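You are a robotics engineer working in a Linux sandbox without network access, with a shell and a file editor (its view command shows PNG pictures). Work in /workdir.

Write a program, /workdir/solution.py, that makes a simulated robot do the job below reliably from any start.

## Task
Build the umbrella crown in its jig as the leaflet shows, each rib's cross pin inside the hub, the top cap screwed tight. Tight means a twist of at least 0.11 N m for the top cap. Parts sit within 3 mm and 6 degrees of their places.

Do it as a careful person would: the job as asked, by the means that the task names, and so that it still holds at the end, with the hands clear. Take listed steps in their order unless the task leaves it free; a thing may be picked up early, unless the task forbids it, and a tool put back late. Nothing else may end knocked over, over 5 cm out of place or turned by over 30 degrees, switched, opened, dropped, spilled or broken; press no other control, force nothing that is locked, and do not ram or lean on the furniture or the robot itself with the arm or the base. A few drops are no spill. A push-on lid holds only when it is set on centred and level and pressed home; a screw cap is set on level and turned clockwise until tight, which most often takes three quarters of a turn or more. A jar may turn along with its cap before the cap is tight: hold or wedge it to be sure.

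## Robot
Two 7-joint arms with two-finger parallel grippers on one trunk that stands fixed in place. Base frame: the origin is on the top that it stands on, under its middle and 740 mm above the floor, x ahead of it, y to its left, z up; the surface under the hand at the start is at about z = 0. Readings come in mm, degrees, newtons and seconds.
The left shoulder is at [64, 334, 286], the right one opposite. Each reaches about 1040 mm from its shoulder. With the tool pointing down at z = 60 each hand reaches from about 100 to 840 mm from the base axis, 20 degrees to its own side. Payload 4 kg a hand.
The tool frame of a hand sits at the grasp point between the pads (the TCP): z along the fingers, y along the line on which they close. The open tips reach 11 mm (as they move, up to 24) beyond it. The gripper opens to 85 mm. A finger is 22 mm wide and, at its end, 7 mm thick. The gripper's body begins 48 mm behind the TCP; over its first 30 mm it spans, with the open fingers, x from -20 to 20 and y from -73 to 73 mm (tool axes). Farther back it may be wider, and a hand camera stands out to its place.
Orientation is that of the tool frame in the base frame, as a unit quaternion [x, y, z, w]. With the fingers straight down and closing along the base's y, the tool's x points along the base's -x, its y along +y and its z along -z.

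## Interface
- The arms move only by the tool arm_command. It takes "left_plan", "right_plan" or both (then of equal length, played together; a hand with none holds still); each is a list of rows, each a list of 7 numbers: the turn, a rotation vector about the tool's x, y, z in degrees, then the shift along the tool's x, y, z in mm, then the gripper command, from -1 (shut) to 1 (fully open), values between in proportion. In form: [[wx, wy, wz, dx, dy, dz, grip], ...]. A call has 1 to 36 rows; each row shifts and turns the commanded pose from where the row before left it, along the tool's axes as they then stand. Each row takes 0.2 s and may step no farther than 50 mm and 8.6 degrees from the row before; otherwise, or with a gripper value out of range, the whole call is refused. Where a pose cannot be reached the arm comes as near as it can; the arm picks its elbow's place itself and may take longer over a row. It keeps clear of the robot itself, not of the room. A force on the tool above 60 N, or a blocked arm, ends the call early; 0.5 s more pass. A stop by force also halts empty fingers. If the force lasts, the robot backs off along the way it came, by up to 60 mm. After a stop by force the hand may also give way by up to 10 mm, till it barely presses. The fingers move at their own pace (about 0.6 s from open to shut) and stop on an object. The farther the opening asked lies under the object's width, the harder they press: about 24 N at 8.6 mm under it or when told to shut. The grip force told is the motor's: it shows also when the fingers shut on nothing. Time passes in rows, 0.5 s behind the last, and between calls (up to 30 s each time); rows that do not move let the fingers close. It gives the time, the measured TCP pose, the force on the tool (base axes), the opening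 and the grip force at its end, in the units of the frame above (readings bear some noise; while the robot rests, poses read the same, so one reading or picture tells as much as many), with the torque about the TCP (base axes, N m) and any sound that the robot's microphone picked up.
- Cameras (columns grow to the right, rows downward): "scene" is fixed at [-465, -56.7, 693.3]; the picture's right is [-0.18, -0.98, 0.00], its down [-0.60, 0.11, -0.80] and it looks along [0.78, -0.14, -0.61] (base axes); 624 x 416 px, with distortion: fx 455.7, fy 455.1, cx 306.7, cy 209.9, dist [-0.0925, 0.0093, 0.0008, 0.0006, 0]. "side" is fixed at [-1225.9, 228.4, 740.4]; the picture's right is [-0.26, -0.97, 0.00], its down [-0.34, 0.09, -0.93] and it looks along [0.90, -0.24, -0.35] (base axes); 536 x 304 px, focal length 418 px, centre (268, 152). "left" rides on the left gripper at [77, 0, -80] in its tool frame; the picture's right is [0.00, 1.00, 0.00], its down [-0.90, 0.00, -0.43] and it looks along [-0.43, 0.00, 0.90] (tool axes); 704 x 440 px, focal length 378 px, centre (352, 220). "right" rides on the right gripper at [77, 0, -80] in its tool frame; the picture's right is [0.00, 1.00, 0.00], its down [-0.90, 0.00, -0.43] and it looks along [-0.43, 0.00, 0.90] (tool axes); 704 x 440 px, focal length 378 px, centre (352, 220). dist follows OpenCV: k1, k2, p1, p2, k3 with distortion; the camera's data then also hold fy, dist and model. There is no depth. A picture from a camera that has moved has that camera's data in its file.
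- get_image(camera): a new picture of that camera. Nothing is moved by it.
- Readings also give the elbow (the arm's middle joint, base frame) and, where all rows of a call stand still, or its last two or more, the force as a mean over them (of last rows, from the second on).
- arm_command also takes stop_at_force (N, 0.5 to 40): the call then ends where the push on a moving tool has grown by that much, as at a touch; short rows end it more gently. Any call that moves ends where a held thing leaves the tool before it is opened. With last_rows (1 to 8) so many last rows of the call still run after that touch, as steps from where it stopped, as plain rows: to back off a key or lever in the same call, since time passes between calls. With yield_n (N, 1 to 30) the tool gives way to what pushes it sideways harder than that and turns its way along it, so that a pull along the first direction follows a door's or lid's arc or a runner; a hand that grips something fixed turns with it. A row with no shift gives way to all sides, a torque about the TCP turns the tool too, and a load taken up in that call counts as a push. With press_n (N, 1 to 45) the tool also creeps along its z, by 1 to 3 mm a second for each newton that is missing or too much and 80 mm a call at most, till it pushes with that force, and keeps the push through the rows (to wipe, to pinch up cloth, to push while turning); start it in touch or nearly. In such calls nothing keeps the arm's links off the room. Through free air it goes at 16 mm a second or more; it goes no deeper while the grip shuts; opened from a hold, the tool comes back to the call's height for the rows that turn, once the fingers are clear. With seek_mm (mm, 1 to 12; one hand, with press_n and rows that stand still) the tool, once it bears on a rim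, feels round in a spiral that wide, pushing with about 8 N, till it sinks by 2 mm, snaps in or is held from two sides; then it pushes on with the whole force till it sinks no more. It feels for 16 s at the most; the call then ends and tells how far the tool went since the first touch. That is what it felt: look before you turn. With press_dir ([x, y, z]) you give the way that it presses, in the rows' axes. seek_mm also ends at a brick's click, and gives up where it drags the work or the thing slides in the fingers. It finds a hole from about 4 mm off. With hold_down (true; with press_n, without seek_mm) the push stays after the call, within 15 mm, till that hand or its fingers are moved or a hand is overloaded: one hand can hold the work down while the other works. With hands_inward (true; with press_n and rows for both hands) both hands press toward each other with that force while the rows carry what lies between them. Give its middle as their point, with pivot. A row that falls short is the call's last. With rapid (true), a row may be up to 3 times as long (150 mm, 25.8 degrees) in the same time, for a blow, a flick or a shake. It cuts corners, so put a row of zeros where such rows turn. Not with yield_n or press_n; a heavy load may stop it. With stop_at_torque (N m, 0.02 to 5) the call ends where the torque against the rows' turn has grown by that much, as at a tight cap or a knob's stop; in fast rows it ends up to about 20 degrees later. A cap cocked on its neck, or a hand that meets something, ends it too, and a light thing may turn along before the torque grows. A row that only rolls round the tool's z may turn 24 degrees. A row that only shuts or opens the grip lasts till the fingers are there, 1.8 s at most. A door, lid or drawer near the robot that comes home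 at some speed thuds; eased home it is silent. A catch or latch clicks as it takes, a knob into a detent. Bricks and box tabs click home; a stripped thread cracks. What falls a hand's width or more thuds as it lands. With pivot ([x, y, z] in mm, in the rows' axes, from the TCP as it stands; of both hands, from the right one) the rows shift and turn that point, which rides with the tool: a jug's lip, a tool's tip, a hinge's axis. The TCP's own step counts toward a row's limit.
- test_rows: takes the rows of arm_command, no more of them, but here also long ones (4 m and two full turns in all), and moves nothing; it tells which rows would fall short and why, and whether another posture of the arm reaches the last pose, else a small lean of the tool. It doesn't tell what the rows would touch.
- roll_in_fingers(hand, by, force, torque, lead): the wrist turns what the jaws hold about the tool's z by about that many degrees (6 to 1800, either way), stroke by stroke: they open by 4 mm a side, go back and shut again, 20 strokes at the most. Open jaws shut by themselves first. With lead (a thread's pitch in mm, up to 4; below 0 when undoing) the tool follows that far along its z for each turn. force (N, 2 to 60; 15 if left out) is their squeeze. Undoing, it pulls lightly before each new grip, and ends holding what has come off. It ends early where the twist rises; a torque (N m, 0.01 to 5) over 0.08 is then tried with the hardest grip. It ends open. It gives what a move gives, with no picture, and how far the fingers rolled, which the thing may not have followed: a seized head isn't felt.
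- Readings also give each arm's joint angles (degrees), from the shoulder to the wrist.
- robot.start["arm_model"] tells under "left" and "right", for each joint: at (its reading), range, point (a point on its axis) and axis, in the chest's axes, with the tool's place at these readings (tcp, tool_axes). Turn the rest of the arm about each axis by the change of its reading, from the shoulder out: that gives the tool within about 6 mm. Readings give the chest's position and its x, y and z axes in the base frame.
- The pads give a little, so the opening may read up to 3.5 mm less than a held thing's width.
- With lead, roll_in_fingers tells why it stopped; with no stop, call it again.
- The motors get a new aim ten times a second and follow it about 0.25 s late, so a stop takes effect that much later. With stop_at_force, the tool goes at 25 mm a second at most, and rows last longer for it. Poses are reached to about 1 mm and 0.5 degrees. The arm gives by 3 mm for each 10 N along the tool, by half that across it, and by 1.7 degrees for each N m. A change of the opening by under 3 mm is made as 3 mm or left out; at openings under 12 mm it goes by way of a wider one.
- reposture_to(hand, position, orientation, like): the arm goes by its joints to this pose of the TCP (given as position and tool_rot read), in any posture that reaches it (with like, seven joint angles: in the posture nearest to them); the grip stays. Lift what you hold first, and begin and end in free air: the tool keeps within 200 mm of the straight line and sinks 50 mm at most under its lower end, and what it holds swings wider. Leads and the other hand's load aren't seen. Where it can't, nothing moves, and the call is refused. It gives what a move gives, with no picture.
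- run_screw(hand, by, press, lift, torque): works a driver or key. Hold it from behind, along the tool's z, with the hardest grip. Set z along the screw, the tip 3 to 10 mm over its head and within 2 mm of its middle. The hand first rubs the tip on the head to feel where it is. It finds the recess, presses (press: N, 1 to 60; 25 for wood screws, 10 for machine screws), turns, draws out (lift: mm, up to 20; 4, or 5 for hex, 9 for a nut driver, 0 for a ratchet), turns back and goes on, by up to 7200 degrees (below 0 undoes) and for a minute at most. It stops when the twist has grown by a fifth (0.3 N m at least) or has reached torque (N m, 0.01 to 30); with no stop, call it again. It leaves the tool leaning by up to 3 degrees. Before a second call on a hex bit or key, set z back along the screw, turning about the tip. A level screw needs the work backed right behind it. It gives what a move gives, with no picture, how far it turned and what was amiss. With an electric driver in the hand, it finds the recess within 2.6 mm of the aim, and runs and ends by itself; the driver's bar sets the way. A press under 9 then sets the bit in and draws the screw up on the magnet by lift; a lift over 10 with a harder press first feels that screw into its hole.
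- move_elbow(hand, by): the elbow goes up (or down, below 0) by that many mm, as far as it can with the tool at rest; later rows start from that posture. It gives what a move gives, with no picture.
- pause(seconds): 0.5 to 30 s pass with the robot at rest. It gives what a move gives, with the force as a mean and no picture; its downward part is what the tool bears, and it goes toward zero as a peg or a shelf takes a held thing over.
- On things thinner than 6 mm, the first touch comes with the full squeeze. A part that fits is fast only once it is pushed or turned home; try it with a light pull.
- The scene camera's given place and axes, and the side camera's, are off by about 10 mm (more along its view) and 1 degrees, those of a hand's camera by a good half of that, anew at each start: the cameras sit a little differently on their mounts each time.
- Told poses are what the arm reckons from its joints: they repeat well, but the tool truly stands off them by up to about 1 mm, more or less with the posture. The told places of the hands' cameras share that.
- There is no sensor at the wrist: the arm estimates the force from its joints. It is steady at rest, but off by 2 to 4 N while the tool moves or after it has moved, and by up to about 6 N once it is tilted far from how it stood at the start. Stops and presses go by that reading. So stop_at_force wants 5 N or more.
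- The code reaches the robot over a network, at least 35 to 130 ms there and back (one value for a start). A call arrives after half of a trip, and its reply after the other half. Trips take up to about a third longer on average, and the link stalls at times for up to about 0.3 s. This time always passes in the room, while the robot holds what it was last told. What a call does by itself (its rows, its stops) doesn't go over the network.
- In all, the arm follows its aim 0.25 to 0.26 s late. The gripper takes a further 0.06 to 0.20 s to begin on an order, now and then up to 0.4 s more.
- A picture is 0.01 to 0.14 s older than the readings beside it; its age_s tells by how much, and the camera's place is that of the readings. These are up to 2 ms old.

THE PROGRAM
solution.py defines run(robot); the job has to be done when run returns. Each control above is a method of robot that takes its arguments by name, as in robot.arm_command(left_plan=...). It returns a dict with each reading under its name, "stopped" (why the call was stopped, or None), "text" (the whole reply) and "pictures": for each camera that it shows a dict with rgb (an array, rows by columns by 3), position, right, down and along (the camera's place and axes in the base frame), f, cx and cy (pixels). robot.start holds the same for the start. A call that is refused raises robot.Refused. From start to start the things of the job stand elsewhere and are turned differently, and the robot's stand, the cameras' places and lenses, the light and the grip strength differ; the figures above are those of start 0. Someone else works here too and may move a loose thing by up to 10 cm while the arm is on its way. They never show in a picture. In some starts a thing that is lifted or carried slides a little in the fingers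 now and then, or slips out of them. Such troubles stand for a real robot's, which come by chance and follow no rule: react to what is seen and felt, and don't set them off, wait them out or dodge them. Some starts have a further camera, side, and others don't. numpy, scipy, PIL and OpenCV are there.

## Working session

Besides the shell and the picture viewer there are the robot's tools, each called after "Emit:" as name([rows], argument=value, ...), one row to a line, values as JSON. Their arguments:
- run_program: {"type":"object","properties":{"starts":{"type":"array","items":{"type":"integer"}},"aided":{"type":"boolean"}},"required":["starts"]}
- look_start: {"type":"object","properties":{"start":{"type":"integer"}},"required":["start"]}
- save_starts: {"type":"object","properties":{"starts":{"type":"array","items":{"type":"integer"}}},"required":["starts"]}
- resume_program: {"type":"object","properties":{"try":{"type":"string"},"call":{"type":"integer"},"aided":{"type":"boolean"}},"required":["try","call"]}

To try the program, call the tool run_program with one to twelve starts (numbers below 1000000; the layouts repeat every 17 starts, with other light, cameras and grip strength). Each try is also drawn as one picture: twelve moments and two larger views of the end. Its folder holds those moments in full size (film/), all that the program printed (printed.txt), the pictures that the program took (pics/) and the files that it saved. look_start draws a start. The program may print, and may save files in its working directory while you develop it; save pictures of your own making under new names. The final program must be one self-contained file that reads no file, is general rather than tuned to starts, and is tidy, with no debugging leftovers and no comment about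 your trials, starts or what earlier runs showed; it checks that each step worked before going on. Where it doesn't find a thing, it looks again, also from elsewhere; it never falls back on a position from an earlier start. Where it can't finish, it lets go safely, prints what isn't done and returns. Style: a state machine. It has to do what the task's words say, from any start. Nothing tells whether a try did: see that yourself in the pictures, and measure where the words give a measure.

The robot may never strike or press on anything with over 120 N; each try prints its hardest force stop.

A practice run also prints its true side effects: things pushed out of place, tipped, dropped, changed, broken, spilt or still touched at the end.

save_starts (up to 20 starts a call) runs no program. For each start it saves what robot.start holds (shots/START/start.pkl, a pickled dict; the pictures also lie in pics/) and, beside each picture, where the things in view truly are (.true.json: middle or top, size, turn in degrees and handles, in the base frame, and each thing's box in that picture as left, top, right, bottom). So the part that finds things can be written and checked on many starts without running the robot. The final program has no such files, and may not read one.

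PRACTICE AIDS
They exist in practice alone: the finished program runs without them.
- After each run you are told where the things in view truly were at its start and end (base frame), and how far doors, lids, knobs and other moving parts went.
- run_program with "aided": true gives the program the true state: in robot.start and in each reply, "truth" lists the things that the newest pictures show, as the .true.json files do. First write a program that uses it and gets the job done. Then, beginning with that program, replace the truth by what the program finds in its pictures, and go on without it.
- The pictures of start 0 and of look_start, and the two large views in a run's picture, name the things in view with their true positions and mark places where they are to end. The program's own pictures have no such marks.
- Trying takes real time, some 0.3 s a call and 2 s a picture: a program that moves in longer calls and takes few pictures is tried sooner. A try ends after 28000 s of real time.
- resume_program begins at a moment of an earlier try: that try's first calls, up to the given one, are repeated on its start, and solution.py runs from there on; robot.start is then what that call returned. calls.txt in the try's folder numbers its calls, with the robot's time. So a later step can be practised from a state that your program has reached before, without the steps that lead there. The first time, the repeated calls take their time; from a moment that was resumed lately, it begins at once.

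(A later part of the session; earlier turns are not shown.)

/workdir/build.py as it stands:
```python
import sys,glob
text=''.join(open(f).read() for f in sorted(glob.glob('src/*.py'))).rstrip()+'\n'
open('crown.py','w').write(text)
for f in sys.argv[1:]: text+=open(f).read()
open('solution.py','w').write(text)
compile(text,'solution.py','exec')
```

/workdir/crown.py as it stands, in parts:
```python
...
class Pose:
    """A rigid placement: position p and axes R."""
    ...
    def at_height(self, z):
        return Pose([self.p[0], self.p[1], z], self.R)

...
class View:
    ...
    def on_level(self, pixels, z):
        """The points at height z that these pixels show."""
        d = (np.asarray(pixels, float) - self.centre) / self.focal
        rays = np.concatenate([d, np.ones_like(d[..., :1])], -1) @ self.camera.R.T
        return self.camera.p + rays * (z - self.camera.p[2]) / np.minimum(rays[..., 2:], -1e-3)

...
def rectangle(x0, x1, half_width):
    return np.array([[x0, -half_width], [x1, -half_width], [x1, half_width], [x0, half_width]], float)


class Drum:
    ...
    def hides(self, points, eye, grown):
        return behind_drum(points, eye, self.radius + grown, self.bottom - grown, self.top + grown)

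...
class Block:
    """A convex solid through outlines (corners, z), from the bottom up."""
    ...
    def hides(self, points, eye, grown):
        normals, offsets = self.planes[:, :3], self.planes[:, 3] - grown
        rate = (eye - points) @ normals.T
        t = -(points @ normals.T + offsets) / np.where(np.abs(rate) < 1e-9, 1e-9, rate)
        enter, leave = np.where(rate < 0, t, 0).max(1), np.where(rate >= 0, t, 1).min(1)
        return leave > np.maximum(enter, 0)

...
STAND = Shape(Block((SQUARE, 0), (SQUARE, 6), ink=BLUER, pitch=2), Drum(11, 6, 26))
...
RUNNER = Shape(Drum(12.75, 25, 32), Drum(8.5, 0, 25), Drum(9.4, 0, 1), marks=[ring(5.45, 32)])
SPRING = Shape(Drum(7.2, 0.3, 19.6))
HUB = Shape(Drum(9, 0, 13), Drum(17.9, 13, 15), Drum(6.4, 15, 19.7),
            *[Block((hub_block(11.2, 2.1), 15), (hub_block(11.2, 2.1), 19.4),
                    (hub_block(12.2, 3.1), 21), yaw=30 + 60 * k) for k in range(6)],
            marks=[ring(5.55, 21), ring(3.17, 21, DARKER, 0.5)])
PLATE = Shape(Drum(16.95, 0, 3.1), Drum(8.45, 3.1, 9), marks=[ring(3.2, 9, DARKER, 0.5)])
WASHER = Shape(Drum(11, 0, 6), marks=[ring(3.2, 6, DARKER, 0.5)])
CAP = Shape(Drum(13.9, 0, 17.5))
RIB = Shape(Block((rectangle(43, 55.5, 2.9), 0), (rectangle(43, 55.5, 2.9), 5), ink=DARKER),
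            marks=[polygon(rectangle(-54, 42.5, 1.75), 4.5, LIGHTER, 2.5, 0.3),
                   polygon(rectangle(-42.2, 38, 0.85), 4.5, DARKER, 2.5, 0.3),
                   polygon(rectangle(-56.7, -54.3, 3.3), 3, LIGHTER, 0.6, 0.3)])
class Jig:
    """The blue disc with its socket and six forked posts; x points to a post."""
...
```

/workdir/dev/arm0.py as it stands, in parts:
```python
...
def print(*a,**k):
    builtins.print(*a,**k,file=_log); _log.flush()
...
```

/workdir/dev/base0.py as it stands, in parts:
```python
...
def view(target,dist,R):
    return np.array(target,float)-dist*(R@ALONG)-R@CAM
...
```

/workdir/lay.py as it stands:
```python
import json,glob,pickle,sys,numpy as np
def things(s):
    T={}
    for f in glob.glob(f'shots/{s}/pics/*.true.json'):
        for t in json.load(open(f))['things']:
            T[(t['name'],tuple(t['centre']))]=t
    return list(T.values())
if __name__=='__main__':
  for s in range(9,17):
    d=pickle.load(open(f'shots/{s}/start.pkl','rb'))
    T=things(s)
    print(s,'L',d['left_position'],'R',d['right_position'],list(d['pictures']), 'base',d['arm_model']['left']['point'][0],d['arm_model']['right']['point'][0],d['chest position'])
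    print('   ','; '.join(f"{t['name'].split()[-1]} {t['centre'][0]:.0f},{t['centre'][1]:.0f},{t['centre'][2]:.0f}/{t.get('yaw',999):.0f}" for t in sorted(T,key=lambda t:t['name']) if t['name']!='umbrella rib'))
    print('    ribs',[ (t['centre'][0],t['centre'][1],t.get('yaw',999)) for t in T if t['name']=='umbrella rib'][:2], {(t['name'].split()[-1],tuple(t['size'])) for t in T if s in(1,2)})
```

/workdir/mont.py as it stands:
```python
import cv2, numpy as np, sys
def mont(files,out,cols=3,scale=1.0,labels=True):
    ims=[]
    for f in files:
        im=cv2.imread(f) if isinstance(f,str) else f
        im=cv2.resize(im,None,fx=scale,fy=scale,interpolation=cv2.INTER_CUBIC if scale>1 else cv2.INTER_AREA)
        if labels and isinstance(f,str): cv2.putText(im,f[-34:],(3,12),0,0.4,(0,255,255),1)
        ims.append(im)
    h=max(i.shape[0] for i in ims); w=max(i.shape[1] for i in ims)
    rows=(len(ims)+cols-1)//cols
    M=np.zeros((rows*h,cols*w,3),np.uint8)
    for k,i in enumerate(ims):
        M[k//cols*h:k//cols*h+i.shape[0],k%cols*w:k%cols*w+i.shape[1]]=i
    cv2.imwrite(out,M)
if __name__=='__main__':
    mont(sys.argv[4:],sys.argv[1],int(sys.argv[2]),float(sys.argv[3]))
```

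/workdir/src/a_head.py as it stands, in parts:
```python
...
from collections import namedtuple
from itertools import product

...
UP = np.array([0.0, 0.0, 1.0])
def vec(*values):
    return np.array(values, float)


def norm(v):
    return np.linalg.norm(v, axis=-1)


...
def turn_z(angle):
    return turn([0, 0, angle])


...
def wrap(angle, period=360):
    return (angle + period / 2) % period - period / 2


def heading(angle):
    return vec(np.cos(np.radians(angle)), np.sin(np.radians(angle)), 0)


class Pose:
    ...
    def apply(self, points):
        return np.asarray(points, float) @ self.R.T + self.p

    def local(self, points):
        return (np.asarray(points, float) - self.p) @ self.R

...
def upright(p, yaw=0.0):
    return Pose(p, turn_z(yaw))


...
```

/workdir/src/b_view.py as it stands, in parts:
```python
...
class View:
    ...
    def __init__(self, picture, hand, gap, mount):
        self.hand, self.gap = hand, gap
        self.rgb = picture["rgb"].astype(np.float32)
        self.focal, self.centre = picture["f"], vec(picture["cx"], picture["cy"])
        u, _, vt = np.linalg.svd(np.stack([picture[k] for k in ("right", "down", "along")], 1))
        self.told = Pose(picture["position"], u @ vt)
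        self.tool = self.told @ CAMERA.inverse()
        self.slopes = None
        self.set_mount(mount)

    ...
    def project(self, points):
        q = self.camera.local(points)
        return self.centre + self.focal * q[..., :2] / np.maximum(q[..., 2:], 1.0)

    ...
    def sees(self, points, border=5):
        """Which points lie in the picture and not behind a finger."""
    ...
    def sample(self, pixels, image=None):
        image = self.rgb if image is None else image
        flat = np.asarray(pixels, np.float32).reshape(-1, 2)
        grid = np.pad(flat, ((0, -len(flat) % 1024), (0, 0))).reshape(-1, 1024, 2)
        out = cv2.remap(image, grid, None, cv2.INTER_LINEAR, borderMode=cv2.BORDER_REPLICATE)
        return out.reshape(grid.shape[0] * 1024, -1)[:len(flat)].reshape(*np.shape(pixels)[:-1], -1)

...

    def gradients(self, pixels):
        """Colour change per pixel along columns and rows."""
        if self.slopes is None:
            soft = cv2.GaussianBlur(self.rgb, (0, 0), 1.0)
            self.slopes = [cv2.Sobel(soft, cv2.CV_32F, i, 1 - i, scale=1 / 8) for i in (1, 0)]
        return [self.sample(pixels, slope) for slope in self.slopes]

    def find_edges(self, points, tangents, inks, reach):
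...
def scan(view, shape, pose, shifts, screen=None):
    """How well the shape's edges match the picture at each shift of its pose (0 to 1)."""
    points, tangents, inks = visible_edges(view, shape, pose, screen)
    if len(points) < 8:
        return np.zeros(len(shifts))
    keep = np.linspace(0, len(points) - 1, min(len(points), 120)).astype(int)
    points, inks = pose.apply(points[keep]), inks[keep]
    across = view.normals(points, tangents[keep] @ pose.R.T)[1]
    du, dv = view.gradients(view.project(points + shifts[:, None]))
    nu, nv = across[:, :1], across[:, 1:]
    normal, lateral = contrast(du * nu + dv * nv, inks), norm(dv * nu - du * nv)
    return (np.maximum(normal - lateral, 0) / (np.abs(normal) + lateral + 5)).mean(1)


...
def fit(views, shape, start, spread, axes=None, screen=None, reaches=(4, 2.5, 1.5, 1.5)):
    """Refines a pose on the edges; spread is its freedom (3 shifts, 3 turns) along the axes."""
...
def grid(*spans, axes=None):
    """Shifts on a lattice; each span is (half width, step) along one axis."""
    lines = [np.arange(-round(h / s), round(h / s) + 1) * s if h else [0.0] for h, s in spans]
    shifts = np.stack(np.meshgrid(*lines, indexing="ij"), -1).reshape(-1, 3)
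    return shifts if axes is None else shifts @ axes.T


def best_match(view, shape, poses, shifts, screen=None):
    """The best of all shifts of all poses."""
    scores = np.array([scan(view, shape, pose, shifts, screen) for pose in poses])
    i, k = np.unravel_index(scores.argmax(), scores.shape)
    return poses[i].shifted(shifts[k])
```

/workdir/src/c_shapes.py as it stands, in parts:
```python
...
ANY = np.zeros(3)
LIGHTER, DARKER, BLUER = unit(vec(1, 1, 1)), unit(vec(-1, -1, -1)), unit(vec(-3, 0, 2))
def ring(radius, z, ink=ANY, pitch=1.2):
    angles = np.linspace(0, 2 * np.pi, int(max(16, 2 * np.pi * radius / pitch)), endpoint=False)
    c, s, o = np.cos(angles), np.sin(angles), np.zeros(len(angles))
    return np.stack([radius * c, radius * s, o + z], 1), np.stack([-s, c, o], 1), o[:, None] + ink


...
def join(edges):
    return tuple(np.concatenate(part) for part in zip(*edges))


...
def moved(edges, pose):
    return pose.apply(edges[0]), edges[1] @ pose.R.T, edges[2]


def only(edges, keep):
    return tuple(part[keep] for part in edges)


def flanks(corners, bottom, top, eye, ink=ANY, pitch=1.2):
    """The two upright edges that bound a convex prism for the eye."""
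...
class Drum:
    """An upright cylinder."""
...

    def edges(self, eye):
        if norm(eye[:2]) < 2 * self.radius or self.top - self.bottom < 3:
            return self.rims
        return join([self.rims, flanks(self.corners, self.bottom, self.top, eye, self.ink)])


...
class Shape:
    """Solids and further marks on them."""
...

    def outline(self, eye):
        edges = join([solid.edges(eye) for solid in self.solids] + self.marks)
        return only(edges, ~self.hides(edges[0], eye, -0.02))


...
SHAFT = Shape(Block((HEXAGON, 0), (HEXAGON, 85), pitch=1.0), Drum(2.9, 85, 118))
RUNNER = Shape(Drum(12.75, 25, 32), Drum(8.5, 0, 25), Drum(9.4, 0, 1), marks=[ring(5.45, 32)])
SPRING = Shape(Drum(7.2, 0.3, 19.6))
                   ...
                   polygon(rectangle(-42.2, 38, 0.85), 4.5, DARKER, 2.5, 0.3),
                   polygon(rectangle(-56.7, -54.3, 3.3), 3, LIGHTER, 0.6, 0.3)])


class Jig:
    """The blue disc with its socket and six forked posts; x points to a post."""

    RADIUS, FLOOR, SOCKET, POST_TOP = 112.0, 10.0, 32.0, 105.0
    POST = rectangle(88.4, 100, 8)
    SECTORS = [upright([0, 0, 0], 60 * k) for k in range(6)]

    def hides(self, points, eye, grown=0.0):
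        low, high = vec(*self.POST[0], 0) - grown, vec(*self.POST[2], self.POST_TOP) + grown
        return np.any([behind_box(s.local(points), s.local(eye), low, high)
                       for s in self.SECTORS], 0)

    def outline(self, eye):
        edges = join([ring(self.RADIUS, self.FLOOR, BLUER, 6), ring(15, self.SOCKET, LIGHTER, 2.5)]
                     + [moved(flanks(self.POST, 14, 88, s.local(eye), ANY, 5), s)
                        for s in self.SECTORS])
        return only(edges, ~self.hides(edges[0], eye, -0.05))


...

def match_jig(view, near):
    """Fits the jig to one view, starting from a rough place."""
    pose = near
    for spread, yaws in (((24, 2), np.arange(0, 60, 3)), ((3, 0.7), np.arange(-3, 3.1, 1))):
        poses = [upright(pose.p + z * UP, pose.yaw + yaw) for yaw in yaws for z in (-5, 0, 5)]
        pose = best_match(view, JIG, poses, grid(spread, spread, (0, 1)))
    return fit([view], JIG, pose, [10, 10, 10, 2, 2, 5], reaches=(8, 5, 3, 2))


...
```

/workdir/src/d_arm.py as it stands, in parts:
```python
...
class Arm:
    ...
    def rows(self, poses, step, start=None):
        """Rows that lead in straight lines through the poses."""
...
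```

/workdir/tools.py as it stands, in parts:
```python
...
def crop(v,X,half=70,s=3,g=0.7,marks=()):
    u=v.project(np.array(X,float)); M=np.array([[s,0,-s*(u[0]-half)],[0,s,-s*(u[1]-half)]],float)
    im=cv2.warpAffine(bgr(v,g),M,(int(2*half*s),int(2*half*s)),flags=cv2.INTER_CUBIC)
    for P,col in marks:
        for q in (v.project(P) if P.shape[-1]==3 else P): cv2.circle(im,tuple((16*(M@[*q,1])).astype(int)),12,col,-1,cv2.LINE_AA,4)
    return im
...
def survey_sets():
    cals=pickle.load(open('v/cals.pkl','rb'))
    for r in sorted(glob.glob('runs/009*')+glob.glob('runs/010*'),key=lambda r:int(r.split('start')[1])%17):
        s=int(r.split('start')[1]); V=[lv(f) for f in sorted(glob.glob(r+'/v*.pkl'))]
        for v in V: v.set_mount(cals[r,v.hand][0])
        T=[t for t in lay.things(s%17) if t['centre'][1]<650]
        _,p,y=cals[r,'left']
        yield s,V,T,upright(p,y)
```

View /workdir/v/a.png

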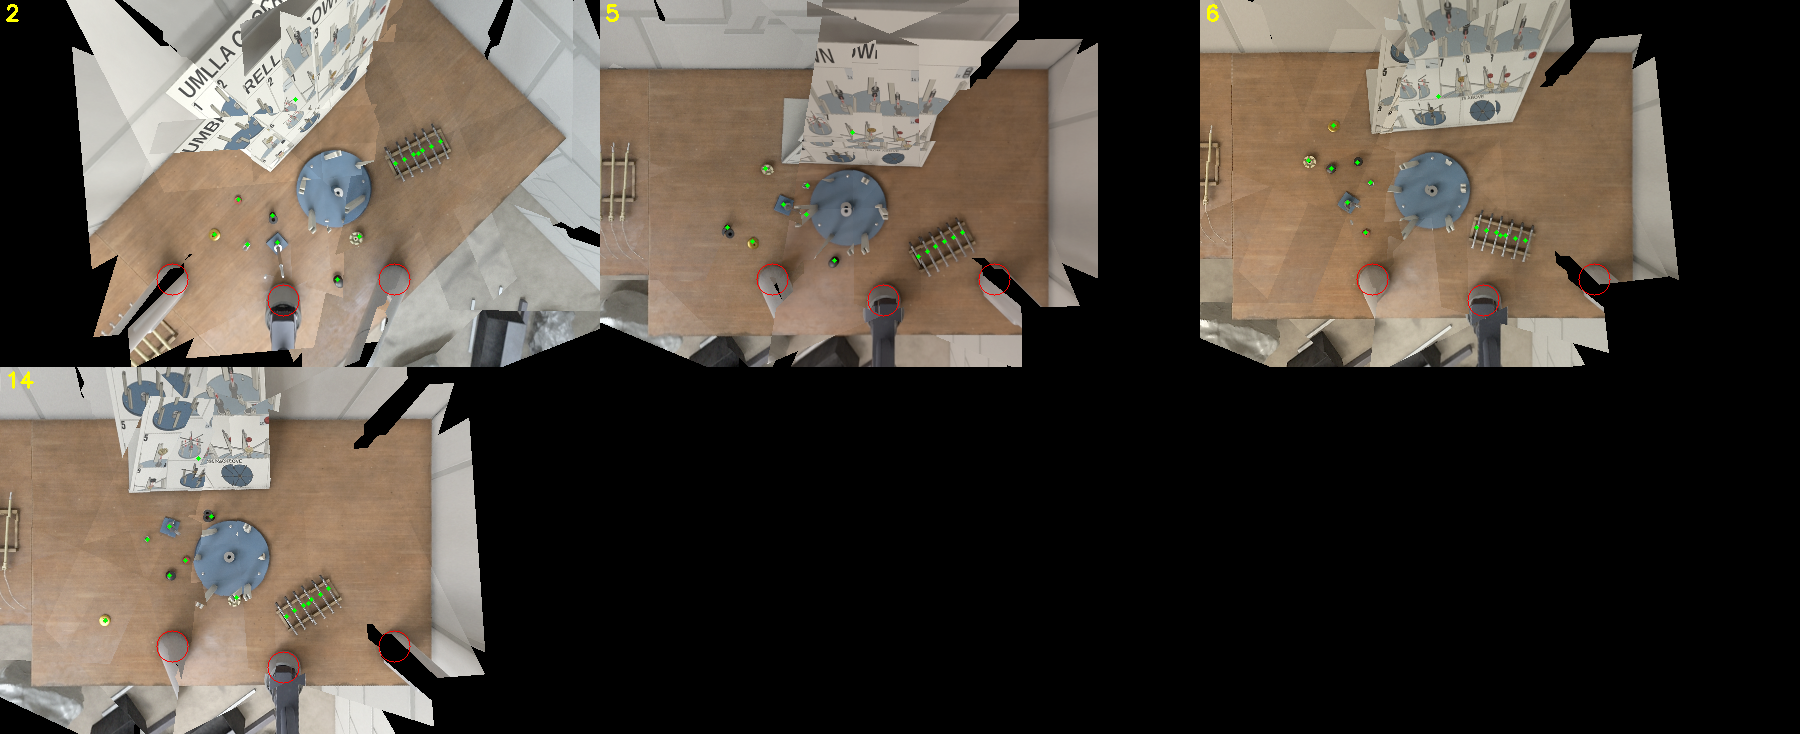

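```bash
cd /workdir && python3 - <<'E'
p='/workdir/src/b_view.py'; s=open(p).read()
s=s.replace("        self.slopes = None\n","")
s=s.replace('''    def gradients(self, pixels):
        """Colour change per pixel along columns and rows."""
        if self.slopes is None:
            soft = cv2.GaussianBlur(self.rgb, (0, 0), 1.0)
            self.slopes = [cv2.Sobel(soft, cv2.CV_32F, i, 1 - i, scale=1 / 8) for i in (1, 0)]
        return [self.sample(pixels, slope) for slope in self.slopes]
''','''    @cached_property
    def slopes(self):
        """Colour change per pixel along columns and along rows."""
        soft = cv2.GaussianBlur(self.rgb, (0, 0), 1.0)
        return [cv2.Sobel(soft, cv2.CV_32F, i, 1 - i, scale=1 / 8) for i in (1, 0)]

    @cached_property
    def clear(self):
        """1 at the pixels that no finger covers."""
        height, width = self.rgb.shape[:2]
        pixels = np.stack(np.meshgrid(np.arange(2, width, 4), np.arange(2, height, 4)), -1)
        rays = np.dstack([(pixels - self.centre) / self.focal, np.ones(pixels.shape[:2])])
        seen = self.sees(self.camera.apply(300 * rays), 0).astype(np.float32)
        return cv2.resize(cv2.erode(seen, np.ones((3, 3))), (width, height))

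    @cached_property
    def tints(self):
        """Each pixel's log brightness, redness and blueness against the bench round it."""
        red, green, blue = cv2.split(np.log(cv2.GaussianBlur(self.rgb, (0, 0), 0.7) + 4))
        tints = np.dstack([green, red - green, blue - green])
        wood = (green > 3.6) & (np.abs(red - green - 0.28) < 0.2) & (np.abs(blue - green + 0.3) < 0.2)
        usual = np.median(tints[wood], 0) if wood.sum() > 2000 else vec(4.5, 0.26, -0.29)
        sums = cv2.resize(np.dstack([tints - usual, green * 0 + 1]) * wood[..., None], None,
                          fx=1 / 8, fy=1 / 8, interpolation=cv2.INTER_AREA)
        sums = cv2.resize(cv2.GaussianBlur(sums, (0, 0), 5), green.shape[::-1])
        return (tints - usual - sums[..., :3] / (sums[..., 3:] + 0.05)).astype(np.float32)
''')
s=s.replace("du, dv = view.gradients(view.project(points + shifts[:, None]))","pixels = view.project(points + shifts[:, None])\n    du, dv = (view.sample(pixels, slope) for slope in view.slopes)")
open(p,'w').write(s)
p='/workdir/src/a_head.py'; s=open(p).read()
s=s.replace("from itertools","from functools import cached_property\nfrom itertools")
open(p,'w').write(s)
E
cat > src/d_find.py <<'E'
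# ---------------------------------------------------------------- finding things on the bench


def tinted(tints, colour):
    """How well tints lie in a colour's ranges of brightness, redness and blueness (0 to 1)."""
    low, high = np.array(colour, np.float32).T
    outside = np.maximum(low - tints, tints - high) / np.float32([0.3, 0.08, 0.1])
    return np.clip(0.5 - outside.max(-1), 0, 1)


WOOD = (-0.8, 0.6), (-0.1, 0.15), (-0.2, 0.12)
BLUE = (-1.0, 0.3), (-1.2, -0.34), (0.3, 1.2)
BLACK = (-4, -0.42), (-0.5, -0.06), (0.06, 0.6)
STEEL = (-0.6, 1.5), (-0.36, -0.1), (0.11, 0.45)
CREAM = (-0.3, 1.2), (-0.35, -0.09), (-0.2, 0.11)
BRASS = (-0.7, 1.5), (-0.3, 0.4), (-2.5, -0.28)
RED = (-1.2, 0.4), (0.27, 1.5), (-0.1, 0.6)


class Chart:
    """A square lattice on a level."""

    def __init__(self, middle, half, cell, z):
        line = np.arange(-half, half + 0.1, cell)
        self.cell = cell
        self.points = np.stack(np.meshgrid(middle[0] + line, middle[1] + line, [z], indexing="ij"),
                               -1)[:, :, 0].astype(np.float32)

    def read(self, view):
        """The tints that a view shows on the lattice, and where it shows them."""
        pixels = view.project(self.points).astype(np.float32)
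        ahead = view.camera.local(self.points)[..., 2] > 0.4 * norm(self.points - view.camera.p)
        tints, clear = (cv2.remap(image, pixels, None, cv2.INTER_LINEAR)
                        for image in (view.tints, view.clear))
        return tints, clear * ahead.astype(np.float32)

    def mean(self, image, region, reach, yaw=0.0):
        """The image's mean over a region, a test of x and y, set on each cell and turned by yaw."""
        line = np.arange(-(reach // self.cell), reach // self.cell + 1) * self.cell
        x, y, _ = np.moveaxis(np.dstack(np.meshgrid(line, line, [0], indexing="ij")) @ turn_z(yaw), -1, 0)
        weights = region(x, y).astype(np.float32)
        return cv2.filter2D(image, -1, weights / weights.sum(), borderType=cv2.BORDER_CONSTANT)

    def overview(self, views, colour):
        """The share of the views that show each cell in a colour, and the best that any shows."""
        shown = [(tinted(tints, colour) * seen, seen) for tints, seen in map(self.read, views)]
        hits, seen = np.moveaxis(np.array(shown), 1, 0)
        return hits.sum(0) / (seen.sum(0) + 0.1), hits.max(0), seen.max(0)


def find_jig(views):
    """The rough place of the blue disc, or None."""
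    chart = Chart([300, 0], 800, 5, Jig.FLOOR)
    blue = chart.overview(views, BLUE)[0]
    score = (chart.mean(blue, lambda x, y: np.hypot(x, y) < Jig.RADIUS, 115)
             - chart.mean(blue, lambda x, y: np.abs(np.hypot(x, y) - 128) < 12, 140))
    return upright(chart.points.reshape(-1, 3)[score.argmax()] * [1, 1, 0]) if score.max() > 0.3 else None


def find_leaflet(views, jig):
    """The pose of the middle of the leaflet's lower edge, x pointing behind it, or None."""
    chart = Chart(jig.p, 600, 5, 0)
    _, wood, seen = chart.overview(views, WOOD)
    bench = np.maximum(wood, np.float32(norm(chart.points - jig.p) < Jig.RADIUS + 10))
    bench = cv2.morphologyEx(bench, cv2.MORPH_OPEN, np.ones((3, 3)))
    offsets, best = chart.points - jig.p, (0.0, None)
    for yaw in range(0, 360, 3):
        sheet = chart.mean(seen * (1 - bench), lambda x, y: (abs(x - 20) < 20) & (abs(y) < 210), 220, yaw)
        front = chart.mean(bench, lambda x, y: (abs(x + 12) < 12) & (abs(y) < 210), 220, yaw)
        sides = chart.mean(bench, lambda x, y: (abs(x - 20) < 20) & (abs(abs(y) - 235) < 25), 270, yaw)
        score = sheet * front * sides * (offsets @ heading(yaw) > 100) * (norm(offsets) < 400)
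        if score.max() > best[0]:
            best = score.max(), upright(chart.points.reshape(-1, 3)[score.argmax()], yaw)
    return best[1] if best[0] > 0.2 else None


class Kind:
    """What a sort of part looks like where it waits, and how it is gripped."""

    def __init__(self, name, shape, colour, radius, height, period=None, length=0.0, level=0.0):
        self.name, self.shape, self.colour = name, shape, colour
        self.radius, self.height, self.length = radius, height, length
        self.period, self.level = period, level

    def blobs(self, view, middle, half):
        """Strength, place and direction of the patches of this colour and size that a view shows."""
        z = self.level + (self.height if self.length or self.colour == BLUE else self.height / 2)
        chart = Chart(middle, half, 2.0, z)
        tints, seen = chart.read(view)
        match = tinted(tints, self.colour) * seen
        ground = np.maximum(tinted(tints, WOOD), tinted(tints, BLUE) * (self.colour != BLUE))
        clutter = np.maximum(match, 0.7 * (1 - ground) * seen)
        rim = self.radius + (5 if self.length else 8 + self.height / 3)
        yaws = np.arange(0, 180, 4.0) if self.length else [0.0]

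        def away(x, y):
            return np.hypot(np.maximum(abs(x) - self.length, 0), y)

        scores = np.array([
            chart.mean(match, lambda x, y: away(x, y) <= max(2, 0.85 * self.radius), self.length + rim, yaw)
            - chart.mean(clutter, lambda x, y: abs(away(x, y) - rim) < 3, self.length + rim + 4, yaw)
            for yaw in yaws])
        score = scores.max(0)
        peaks = np.argwhere((score > 0.2) & (score == maximum_filter(score, 11)))
        return sorted(((score[i, k], upright(chart.points[i, k] * [1, 1, 0] + self.level * UP,
                                             yaws[scores[:, i, k].argmax()])) for i, k in peaks),
                      key=lambda blob: -blob[0])

    def settle(self, view, rough, screen=None):
        """Fits the shape near a rough pose."""
        step = max(0.5, norm(rough.p - view.camera.p) / 300)
        if self.length:
            yaws, spans = [-2, 0, 2, 178, 180, 182], ((20, step), (3, step))
        else:
            yaws, spans = np.arange(0, self.period or 1, 5), ((6, step), (6, step))
        pose = best_match(view, self.shape, [rough @ upright([0, 0, 0], yaw) for yaw in yaws],
                          grid(*spans, (0, 1), axes=rough.R), screen)
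        return fit([view], self.shape, pose, [3, 3, 0, 0, 0, 4 if self.period else 0],
                   screen=screen, reaches=(3, 2, 1.5))


KINDS = {kind.name: kind for kind in (
    Kind("stand", STAND, BLUE, 26, 6, period=90),
    Kind("runner", RUNNER, BLACK, 12.75, 32),
    Kind("spring", SPRING, STEEL, 7.4, 20),
    Kind("hub", HUB, CREAM, 17.9, 21, period=60),
    Kind("rib", RIB, STEEL, 1.8, 4.5, period=360, length=50, level=12),
    Kind("plate", PLATE, BRASS, 17, 9),
    Kind("washer", WASHER, RED, 11, 6),
    Kind("cap", CAP, BLACK, 14, 18))}


E
git mv src/d_arm.py src/e_arm.py 2>/dev/null || mv src/d_arm.py src/e_arm.py; python3 build.py
cat > dev/o_find.py <<'E'
import sys; sys.path.insert(0,'.')
from tools import *
import time
for s,V,T,J in survey_sets():
    t0=time.time(); j=find_jig(V[:8]); L=find_leaflet(V[:12],J)
    t=[t for t in T if 'leaflet' in t['name']][0]; tp=upright([*t['centre'][:2],0],t['yaw']+90)
    print(s,s%17,(j.p-J.p)[:2].round(),L and (tp.local(L.p)[:2].round(),wrap(L.yaw-tp.yaw).round()),round(time.time()-t0,1))
E
python3 dev/o_find.py
```

```text
Traceback (most recent call last):
  File "/workdir/dev/o_find.py", line 7, in <module>
    print(s,s%17,(j.p-J.p)[:2].round(),L and (tp.local(L.p)[:2].round(),wrap(L.yaw-tp.yaw).round()),round(time.time()-t0,1))
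                                                                        ^^^^^^^^^^^^^^^^^^^^^^^^
AttributeError: 'float' object has no attribute 'round'
```

```bash
cd /workdir && cat > dev/o_find.py <<'E'
import sys; sys.path.insert(0,'.')
from tools import *
import time
for s,V,T,J in survey_sets():
    t0=time.time(); j=find_jig(V[:8]); L=find_leaflet(V[:12],J)
    t=[t for t in T if 'leaflet' in t['name']][0]; tp=upright([*t['centre'][:2],0],t['yaw']+90)
    print(s,s%17,(j.p-J.p)[:2].round(),L and (tp.local(L.p)[:2].round(),round(wrap(L.yaw-tp.yaw))),round(time.time()-t0,1),end=' | ')
    if L is None: print(); continue
    LF=Block((rectangle(0,190,215),0),(rectangle(130,145,215),270))
    for n,k in KINDS.items():
        tr=np.array([t['centre'][:2] for t in T if t['name'].split()[-1]==n])
        good=[];bad=[]
        for v in V[:12]:
            for sc,p in k.blobs(v,v.camera.p,500)[:8 if n=='rib' else 4]:
                if LF.hides(L.local(p.p[None]),L.local(v.camera.p),10)[0] or p.p[1]>680: continue
                f=k.settle(v,p)
                d=norm(tr-f.pose.p[:2]).min()
                (good if d<8 else bad).append((sc*f.support,sc,f.support,f.pose.p))
        g=max(good,key=lambda x:x[0],default=(0,0,0,0)); b=max(bad,key=lambda x:x[0],default=(0,0,0,0))
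        print(f'{n} {len(good)}:{g[1]:.1f}*{g[2]:.1f}/{len(bad)}:{b[1]:.1f}*{b[2]:.1f}'+('!!' if b[0]>.8*g[0] else ''),end=' ')
    print(round(time.time()-t0))
E
python3 dev/o_find.py
```

```text
0 0 [ 0. -3.] (array([-95.,   4.]), 1) 3.4 | stand 4:0.7*0.9/40:0.4*0.4 runner 0:0.0*0.0/32:0.6*0.5!! spring 7:1.0*0.9/32:1.0*0.9!! hub 6:0.9*0.7/12:0.5*0.2 rib 44:0.9*1.0/35:0.8*0.7 plate 2:1.0*0.8/0:0.0*0.0 washer 11:0.9*1.0/0:0.0*0.0 cap 7:0.6*0.7/21:0.7*0.3 48
18 1 [-1. -1.] (array([-93.,   1.]), -1) 2.9 | Traceback (most recent call last):
  File "/workdir/dev/o_find.py", line 17, in <module>
    d=norm(tr-f.pose.p[:2]).min()
           ~~^~~~~~~~~~~~~
ValueError: operands could not be broadcast together with shapes (0,) (2,) 
```

```bash
cd /workdir && python3 - <<'E'
import lay,pickle,numpy as np
out={}
for s in range(17):
    T=[]
    for t in lay.things(s)+lay.things(s+17):
        if t['centre'][1]<650 and not any(u['name']==t['name'] and np.linalg.norm(np.array(u['centre'])-t['centre'])<12 for u in T): T.append(t)
    out[s]=T; print(s,len(T),sum(t['name']=='umbrella rib' for t in T),end=' | ')
pickle.dump(out,open('v/truth.pkl','wb'))
E
sed -i "s/T=\[t for t in lay.things(s%17) if t\['centre'\]\[1\]<650\]/T=pickle.load(open('v\/truth.pkl','rb'))[s%17]/" tools.py
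cat > dev/o_find.py <<'E'
import sys; sys.path.insert(0,'.')
from tools import *
import time
cv2.setNumThreads(1)
ims=[]
for s,V,T,J in survey_sets():
    if s<18: continue
    t0=time.time(); j=find_jig(V[:8]); L=find_leaflet(V[:12],J)
    t=[t for t in T if 'leaflet' in t['name']][0]; tp=upright([*t['centre'][:2],0],t['yaw']+90)
    print(s%17,L and (*tp.local(L.p)[:2].round().tolist(),round(wrap(L.yaw-tp.yaw))),end=' | ')
    if L is None: print(); continue
    LF=Block((rectangle(0,190,215),0),(rectangle(130,145,215),270))
    for n,k in KINDS.items():
        if n=='rib': continue
        tr=np.array([t['centre'][:2] for t in T if t['name'].split()[-1]==n]+[[1e4,1e4]])
        good=[];bad=[]
        for v in V[:12]:
            for sc,p in k.blobs(v,v.camera.p,500)[:4]:
                if LF.hides(L.local(p.p[None]),L.local(v.camera.p),10)[0] or p.p[1]>680: continue
                f=k.settle(v,p)
                d=norm(tr-f.pose.p[:2]).min()
                (good if d<8 else bad).append((sc*f.support,sc,f.support,f.pose,v))
        g=max(good,key=lambda x:x[0],default=(0,0,0,0)); b=max(bad,key=lambda x:x[0],default=(0,0,0,0))
        print(f'{n} {len(good)}:{g[1]:.1f}*{g[2]:.1f}/{b[1]:.1f}*{b[2]:.1f}'+('!!' if b[0]>.8*g[0] else ''),end=' ')
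        if b[0]>.8*g[0] and b[0]>0:
            im=crop(b[4],b[3].p+[0,0,8],35,2.2); cv2.putText(im,f'{s%17} {n}',(2,12),0,.45,(0,255,255)); ims.append(im)
    print(round(time.time()-t0))
mont(ims,'v/a.png',10)
E
python3 dev/o_find.py
```

```text
0 16 6 | 1 16 6 | 2 15 6 | 3 16 6 | 4 16 6 | 5 16 6 | 6 16 6 | 7 16 6 | 8 16 6 | 9 16 6 | 10 16 6 | 11 16 6 | 12 16 6 | 13 16 6 | 14 16 6 | 15 16 6 | 16 16 6 | 1 (-93.0, 1.0, -1) | stand 7:0.8*0.8/0.4*0.3 runner 3:0.5*0.9/0.9*0.7!! spring 12:1.0*0.9/1.0*0.9!! hub 6:0.9*0.8/0.3*0.3 plate 6:0.7*0.8/0.0*0.0 washer 28:0.9*0.9/0.0*0.0 cap 7:0.8*0.8/0.5*0.5 24
2 (-95.0, -1.0, -1) | stand 0:0.0*0.0/0.8*0.7!! runner 6:1.0*0.8/0.4*0.7 spring 3:1.0*0.9/0.9*0.7 hub 8:0.9*0.7/0.6*0.3 plate 2:1.0*0.8/0.0*0.0 washer 10:0.9*0.9/0.0*0.0 cap 6:0.6*0.5/0.8*0.7!! 22
3 (-99.0, 4.0, 1) | stand 4:0.6*0.7/0.3*0.3 runner 3:0.4*0.8/0.8*0.6!! spring 19:1.0*0.9/0.8*0.7 hub 9:0.9*0.7/0.4*0.3 plate 6:1.0*0.7/0.0*0.0 washer 14:0.8*1.0/0.0*0.0 cap 11:0.8*0.9/0.6*0.4 22
4 (-96.0, -1.0, -2) | stand 7:0.7*0.8/0.6*0.3 runner 7:0.9*0.9/0.9*0.6 spring 10:1.0*0.9/1.0*0.7 hub 9:0.9*0.8/0.5*0.2 plate 19:1.0*0.9/0.0*0.0 washer 8:0.9*0.9/0.0*0.0 cap 5:0.9*0.6/0.9*0.7!! 21
5 (-95.0, 2.0, -1) | stand 6:0.8*0.8/0.4*0.4 runner 3:1.0*0.9/0.7*0.5 spring 11:1.0*0.9/1.0*0.6 hub 7:0.9*0.8/0.5*0.2 plate 7:1.0*0.8/0.0*0.0 washer 8:0.9*1.0/0.0*0.0 cap 6:0.9*0.5/1.0*0.6!! 20
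6 (-94.0, -11.0, 1) | stand 7:0.8*0.8/0.4*0.3 runner 9:0.9*1.0/0.9*0.7 spring 14:1.0*0.9/1.0*0.8!! hub 5:0.8*0.9/0.4*0.3 plate 19:1.0*0.9/0.0*0.0 washer 14:1.0*1.0/0.0*0.0 cap 8:0.9*0.7/0.9*0.7!! 23
7 (-97.0, -3.0, -1) | stand 8:0.8*0.9/0.3*0.5 runner 2:0.4*0.9/0.9*0.4!! spring 11:1.0*0.9/0.9*0.8!! hub 7:1.0*0.8/0.6*0.2 plate 9:0.9*0.9/0.0*0.0 washer 19:1.0*1.0/0.0*0.0 cap 7:0.7*0.7/0.7*0.5 19
8 (-97.0, -1.0, 0) | stand 7:0.7*0.8/0.4*0.5 runner 5:1.0*0.9/0.8*0.7 spring 14:1.0*0.9/1.0*0.7 hub 7:0.9*0.7/0.6*0.1 plate 3:1.0*0.8/0.0*0.0 washer 12:0.9*1.0/0.0*0.0 cap 8:0.8*0.8/1.0*0.5 20
11 (-96.0, -4.0, 1) | stand 5:0.8*0.7/0.6*0.3 runner 5:0.9*0.8/0.8*0.6 spring 8:1.0*0.9/0.9*0.8 hub 7:0.9*0.7/0.6*0.3 plate 17:1.0*0.9/0.0*0.0 washer 6:0.8*0.9/0.0*0.0 cap 4:0.8*0.8/0.9*0.5 16
12 (-93.0, -1.0, 1) | stand 5:0.7*0.8/0.4*0.4 runner 7:0.9*0.8/0.8*0.6 spring 11:1.0*0.9/1.0*0.8 hub 7:0.9*0.7/0.5*0.3 plate 19:0.9*0.9/0.0*0.0 washer 15:1.0*1.0/0.0*0.0 cap 5:0.8*0.7/0.9*0.6!! 16
13 (-97.0, -2.0, 0) | stand 8:0.7*0.8/0.6*0.3 runner 7:0.9*0.9/1.0*0.5 spring 3:1.0*1.0/0.9*0.8 hub 4:0.9*0.7/0.3*0.2 plate 14:0.9*0.9/0.0*0.0 washer 14:0.9*1.0/0.0*0.0 cap 7:1.0*0.7/0.9*0.6 16
14 (-96.0, 4.0, -2) | stand 8:0.8*0.9/0.4*0.3 runner 8:1.0*0.9/0.9*0.5 spring 4:1.0*1.0/1.0*0.7 hub 9:0.8*0.7/0.6*0.4 plate 3:0.9*0.8/0.0*0.0 washer 16:1.0*0.9/0.0*0.0 cap 8:0.9*0.6/0.9*0.7!! 15
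```

View /workdir/v/a.png

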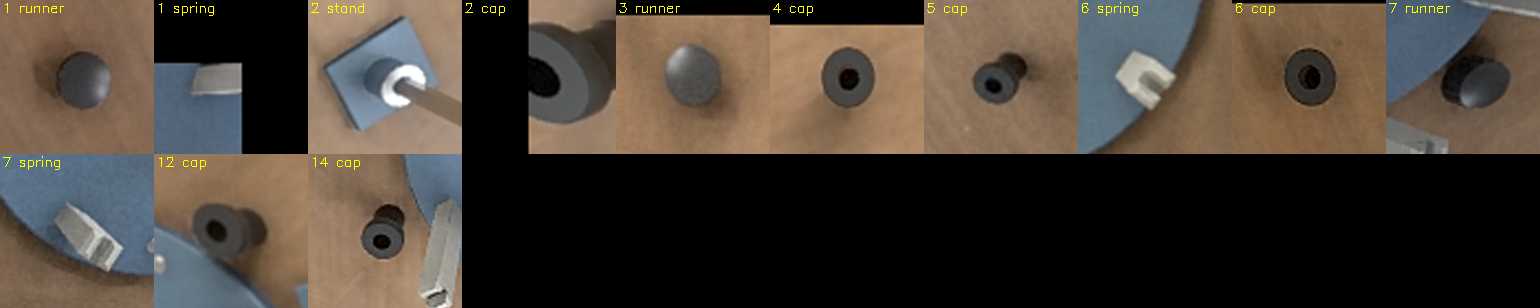

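```bash
cd /workdir && python3 - <<'E'
p='/workdir/src/c_shapes.py'; s=open(p).read()
s=s.replace('''    def edges(self, eye):
        if norm(eye[:2])''','''    def distance(self, points):
        aside = norm(points[:, :2]) - self.radius
        above = np.maximum(points[:, 2] - self.top, self.bottom - points[:, 2])
        return np.where((aside > 0) & (above > 0), np.hypot(aside, above), np.maximum(aside, above))

    def edges(self, eye):
        if norm(eye[:2])''')
s=s.replace('''    def edges(self, eye):
        return self.lines
''','''    def distance(self, points):
        return (points @ self.planes[:, :3].T + self.planes[:, 3]).max(1)

    def edges(self, eye):
        return self.lines
''')
s=s.replace('''    def outline(self, eye):
        edges = join([solid''','''    def distance(self, points):
        return np.min([solid.distance(points) for solid in self.solids], 0)

    def outline(self, eye):
        edges = join([solid''')
s=s.replace('''RUNNER = Shape(Drum(12.75, 25, 32), Drum(8.5, 0, 25), Drum(9.4, 0, 1), marks=[ring(5.45, 32)])''','''RUNNER = Shape(Drum(12.75, 25, 32), Drum(8.5, 0, 25), Drum(9.4, 0, 1), marks=[ring(5.45, 32, pitch=0.5)])''')
a=s.index('class Jig:'); b=s.index('def match_jig')
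s=s[:a]+'''LEAFLET = Shape(Block((rectangle(0, 200, 215), 0), (rectangle(130, 145, 215), 270), pitch=50))


class Jig(Shape):
    """The blue disc with its socket and six forked posts; x points to a post."""

    RADIUS, FLOOR, SOCKET = 112.0, 10.0, 32.0
    POST = rectangle(88.4, 100, 8)

    def __init__(self):
        super().__init__(Drum(15, 0, self.SOCKET),
                         *[Block((self.POST, 0), (self.POST, 106), yaw=60 * k) for k in range(6)])

    def outline(self, eye):
        sectors = [upright([0, 0, 0], 60 * k) for k in range(6)]
        edges = join([ring(self.RADIUS, self.FLOOR, BLUER, 6), ring(15, self.SOCKET, LIGHTER, 2.5)]
                     + [moved(flanks(self.POST, 14, 88, s.local(eye), ANY, 5), s) for s in sectors])
        return only(edges, ~self.hides(edges[0], eye, -0.05))


JIG = Jig()


'''+s[b:]
s=s.replace('''LIGHTER, 0.6, 0.3)])


LEAFLET''','''LIGHTER, 0.6, 0.3)])
LEAFLET''')
open(p,'w').write(s)

p='/workdir/src/d_find.py'; s=open(p).read()
a=s.index('class Kind:')
s=s[:a]+'''class Kind:
    """What a sort of part looks like: its shape, colour and size, and how it repeats when turned."""

    def __init__(self, name, shape, colour, radius, height, period=None, length=0.0, level=0.0):
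        self.name, self.shape, self.colour = name, shape, colour
        self.radius, self.height, self.length = radius, height, length
        self.period, self.level = period, level

    def blobs(self, view, chart, tints, seen):
        """Strength and rough pose of each patch of this colour and size on a view's chart."""
        match = tinted(tints, self.colour) * seen
        ground = np.maximum(tinted(tints, WOOD), tinted(tints, BLUE) * (self.colour != BLUE))
        clutter = np.maximum(match, 0.7 * (1 - ground) * seen)
        rim = self.radius + (5 if self.length else 8 + self.height / 3)
        core, reach = max(2, 0.85 * self.radius), self.length + rim + 4
        yaws = np.arange(0, 180, 5.0) if self.length else [0.0]

        def away(x, y):
            return np.hypot(np.maximum(abs(x) - self.length, 0), y)

        scores = np.array([chart.mean(match, lambda x, y: away(x, y) <= core, reach, yaw)
                           - chart.mean(clutter, lambda x, y: abs(away(x, y) - rim) < 3, reach, yaw)
                           for yaw in yaws])
        score = scores.max(0)
        peaks = np.argwhere((score > 0.2) & (score == maximum_filter(score, 11)))
        z = self.level + (self.height if self.height < 7 else self.height / 2)
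        return [(score[i, k], upright(view.on_level(view.project(chart.points[i, k]), z),
                                      yaws[scores[:, i, k].argmax()]).at_height(self.level))
                for i, k in peaks]

    def settle(self, view, rough, screen=None):
        """Fits the shape near a rough pose."""
        step = max(0.5, norm(rough.p - view.camera.p) / 300)
        if self.length:
            yaws, spans = [-2, 0, 2, 178, 180, 182], ((20, step), (3, step))
        else:
            yaws, spans = np.arange(0, self.period or 1, 5), ((6, step), (6, step))
        pose = best_match(view, self.shape, [rough @ upright([0, 0, 0], yaw) for yaw in yaws],
                          grid(*spans, (0, 1), axes=rough.R), screen)
        return fit([view], self.shape, pose, [3, 3, 0, 0, 0, 4 if self.period else 0],
                   screen=screen, reaches=(3, 2, 1.5))

    def recognise(self, view, rough, screen=None):
        """Like settle, but without support where a part of the same colour fits better."""
        found = self.settle(view, rough, screen)
        rivals = [k for k in KINDS.values() if k.colour == self.colour == BLACK and k is not self]
        if any(k.settle(view, rough, screen).support > found.support for k in rivals):
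            return found._replace(support=0.0)
        return found


KINDS = {kind.name: kind for kind in (
    Kind("stand", STAND, BLUE, 26, 6, period=90),
    Kind("runner", RUNNER, BLACK, 12.75, 32),
    Kind("spring", SPRING, STEEL, 7.4, 20),
    Kind("hub", HUB, CREAM, 17.9, 21, period=60),
    Kind("rib", RIB, STEEL, 1.8, 4.5, period=360, length=50, level=12),
    Kind("plate", PLATE, BRASS, 17, 9),
    Kind("washer", WASHER, RED, 11, 6),
    Kind("cap", CAP, BLACK, 14, 18))}

Sighting = namedtuple("Sighting", "pose score")


class Bench:
    """What is known of the bench: the things that stay, and where the loose ones were seen."""

    def __init__(self, jig, leaflet, shoulders):
        self.jig, self.leaflet = jig, leaflet
        self.fixtures = [(jig, JIG), (leaflet, LEAFLET), (Pose(), MAST)]
        self.fixtures += [(Pose(p * [1, 1, 0]), Drum(50, 0, 340)) for p in shoulders]
        self.seen = {name: [] for name in KINDS}

    def screen(self, points, eye, grown=0.5):
        """Which points the fixtures hide from the eye."""
        return np.any([solid.hides(pose.local(points), pose.local(eye), grown)
                       for pose, solid in self.fixtures], 0)

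    def sight(self, views, names, middle=None, half=560):
        """Where the views show each of the named kinds, the likeliest place first."""
        middle = self.jig.p if middle is None else middle
        found = {name: [] for name in names}
        for view in views:
            centre = middle if half < 300 else view.on_level(view.centre + [0, 40], 0)
            chart = Chart(centre, min(half, 0.9 * view.camera.p[2]), 2.0, 10)
            tints, seen = chart.read(view)
            for name in names:
                kind = KINDS[name]
                blobs = [(strength, pose) for strength, pose in kind.blobs(view, chart, tints, seen)
                         if norm(pose.p - middle) < half
                         and not self.screen(pose.p[None] + 0.5 * kind.height * UP, view.camera.p, 4)[0]]
                for strength, pose in sorted(blobs, key=lambda b: -b[0])[:8 if kind.length else 3]:
                    match = kind.recognise(view, pose, self.screen)
                    if match.support > 0.45 and match.count > 25:
                        nearness = 300 / max(200, norm(match.pose.p - view.camera.p))
                        found[name].append(Sighting(match.pose, nearness * strength * match.support ** 3))
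        return {name: merged(sightings) for name, sightings in found.items()}


def merged(sightings):
    """Joins the sightings of one place; the best of them gives the pose."""
    groups = []
    for sighting in sorted(sightings, key=lambda s: -s.score):
        near = [i for i, group in enumerate(groups) if norm(group.pose.p - sighting.pose.p) < 16]
        if near:
            groups[near[0]] = groups[near[0]]._replace(score=groups[near[0]].score + 0.3 * sighting.score)
        else:
            groups.append(sighting)
    return sorted(groups, key=lambda s: -s.score)


'''
open(p,'w').write(s)
p='/workdir/src/c_shapes.py'; s=open(p).read()
s=s.replace('''

class Jig(Shape)''','''
MAST = Shape(Drum(52, 0, 120), Block((rectangle(-40, 40, 30), 100), (rectangle(-440, -360, 30), 700), pitch=50))


class Jig(Shape)''')
open(p,'w').write(s)
E
python3 build.py
cat > dev/o_find.py <<'E'
import sys; sys.path.insert(0,'.')
from tools import *
import time
cv2.setNumThreads(1)
ims=[]
for s,V,T,J in list(survey_sets())[int(sys.argv[1])::2]:
    t0=time.time(); L=find_leaflet(V[:12],J)
    B=Bench(J,L,[vec(62,332,0),vec(62,-332,0)])
    S=B.sight(V[:12],list(KINDS)); o=''
    for n,ss in S.items():
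        tr=np.array([t['centre'][:2] for t in T if t['name'].split()[-1]==n]+[[1e4,1e4]])
        ok=[norm(tr-x.pose.p[:2]).min()<8 for x in ss]
        o+=f' {n} '+','.join(f"{x.score:.2f}{'' if k else '!'}" for x,k in list(zip(ss,ok))[:8 if n=='rib' else 2])
    print(s%17,o,round(time.time()-t0))
E
python3 dev/o_find.py 0 > v/1.txt & python3 dev/o_find.py 1; wait; cat v/1.txt
```

```text
1  stand 0.40 runner 0.27,0.02! spring 1.45,0.17! hub 0.36 rib 0.22,0.19,0.18,0.15,0.14,0.08,0.03! plate 0.77 washer 2.61 cap 0.54,0.03! 24
3  stand 0.21 runner 0.09 spring 1.61,0.12! hub 0.41 rib 0.35,0.27,0.25,0.22,0.20,0.13 plate 0.37 washer 1.11 cap 0.67,0.01! 23
5  stand 0.41 runner 0.50,0.03! spring 1.39,0.13! hub 0.51 rib 0.09,0.06,0.06,0.05!,0.05,0.04,0.03! plate 0.67 washer 0.74 cap 0.24 25
7  stand 0.79 runner 0.18 spring 1.36,0.11! hub 0.74 rib 0.48,0.41,0.40,0.19,0.13,0.12,0.03! plate 1.42 washer 1.89 cap 0.17,0.03! 30
10  stand 0.36 runner 1.42 spring 0.33,0.10! hub 0.57 rib 0.72,0.69,0.59,0.18,0.17,0.16,0.08!,0.04! plate 1.09 washer 0.73 cap 0.29 31
12  stand 0.34 runner 0.71,0.02! spring 1.34,0.14! hub 0.35 rib 0.33,0.25,0.19,0.15,0.14,0.09,0.08!,0.08! plate 1.56 washer 1.43 cap 0.22,0.08! 27
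14  stand 0.85 runner 1.24,0.02! spring 0.77,0.20! hub 0.56,0.04! rib 0.40,0.33,0.28,0.22,0.19,0.18,0.02! plate 0.31 washer 1.55 cap 0.30,0.26! 31
0  stand 0.35 runner 0.07!,0.03! spring 1.26,0.19! hub 0.45 rib 0.91,0.85,0.83,0.82,0.72,0.55,0.16!,0.13! plate 0.34 washer 1.10 cap 0.21,0.01! 27
2  stand 0.36! runner 0.77 spring 0.82,0.19! hub 0.42 rib 0.75,0.62,0.45,0.31,0.27,0.26,0.08! plate 0.33 washer 0.94 cap 0.09,0.03! 21
4  stand 0.45 runner 0.92 spring 0.87,0.15! hub 0.73 rib 0.19,0.12,0.11!,0.08,0.07,0.07,0.03! plate 1.61 washer 1.19 cap 0.20,0.04! 26
6  stand 0.62 runner 1.60,0.09! spring 1.29,0.15! hub 0.62 rib 0.28,0.23,0.23,0.19,0.12,0.11,0.03!,0.03! plate 1.91 washer 1.81 cap 0.48,0.11! 33
8  stand 0.67 runner 0.75 spring 1.30,0.17! hub 0.52,0.03! rib 0.31,0.21,0.16,0.15,0.15,0.14,0.03! plate 0.46 washer 1.21 cap 0.49,0.08! 31
11  stand 0.32 runner 0.59 spring 0.73,0.27! hub 0.50 rib 0.09,0.07,0.04,0.04,0.03!,0.01! plate 1.39 washer 0.72 cap 0.34,0.20! 26
13  stand 0.61,0.02! runner 1.13 spring 0.52,0.18! hub 0.34 rib 0.15,0.13,0.13,0.12,0.12,0.12,0.05! plate 1.49 washer 1.61 cap 0.37,0.14! 31
```

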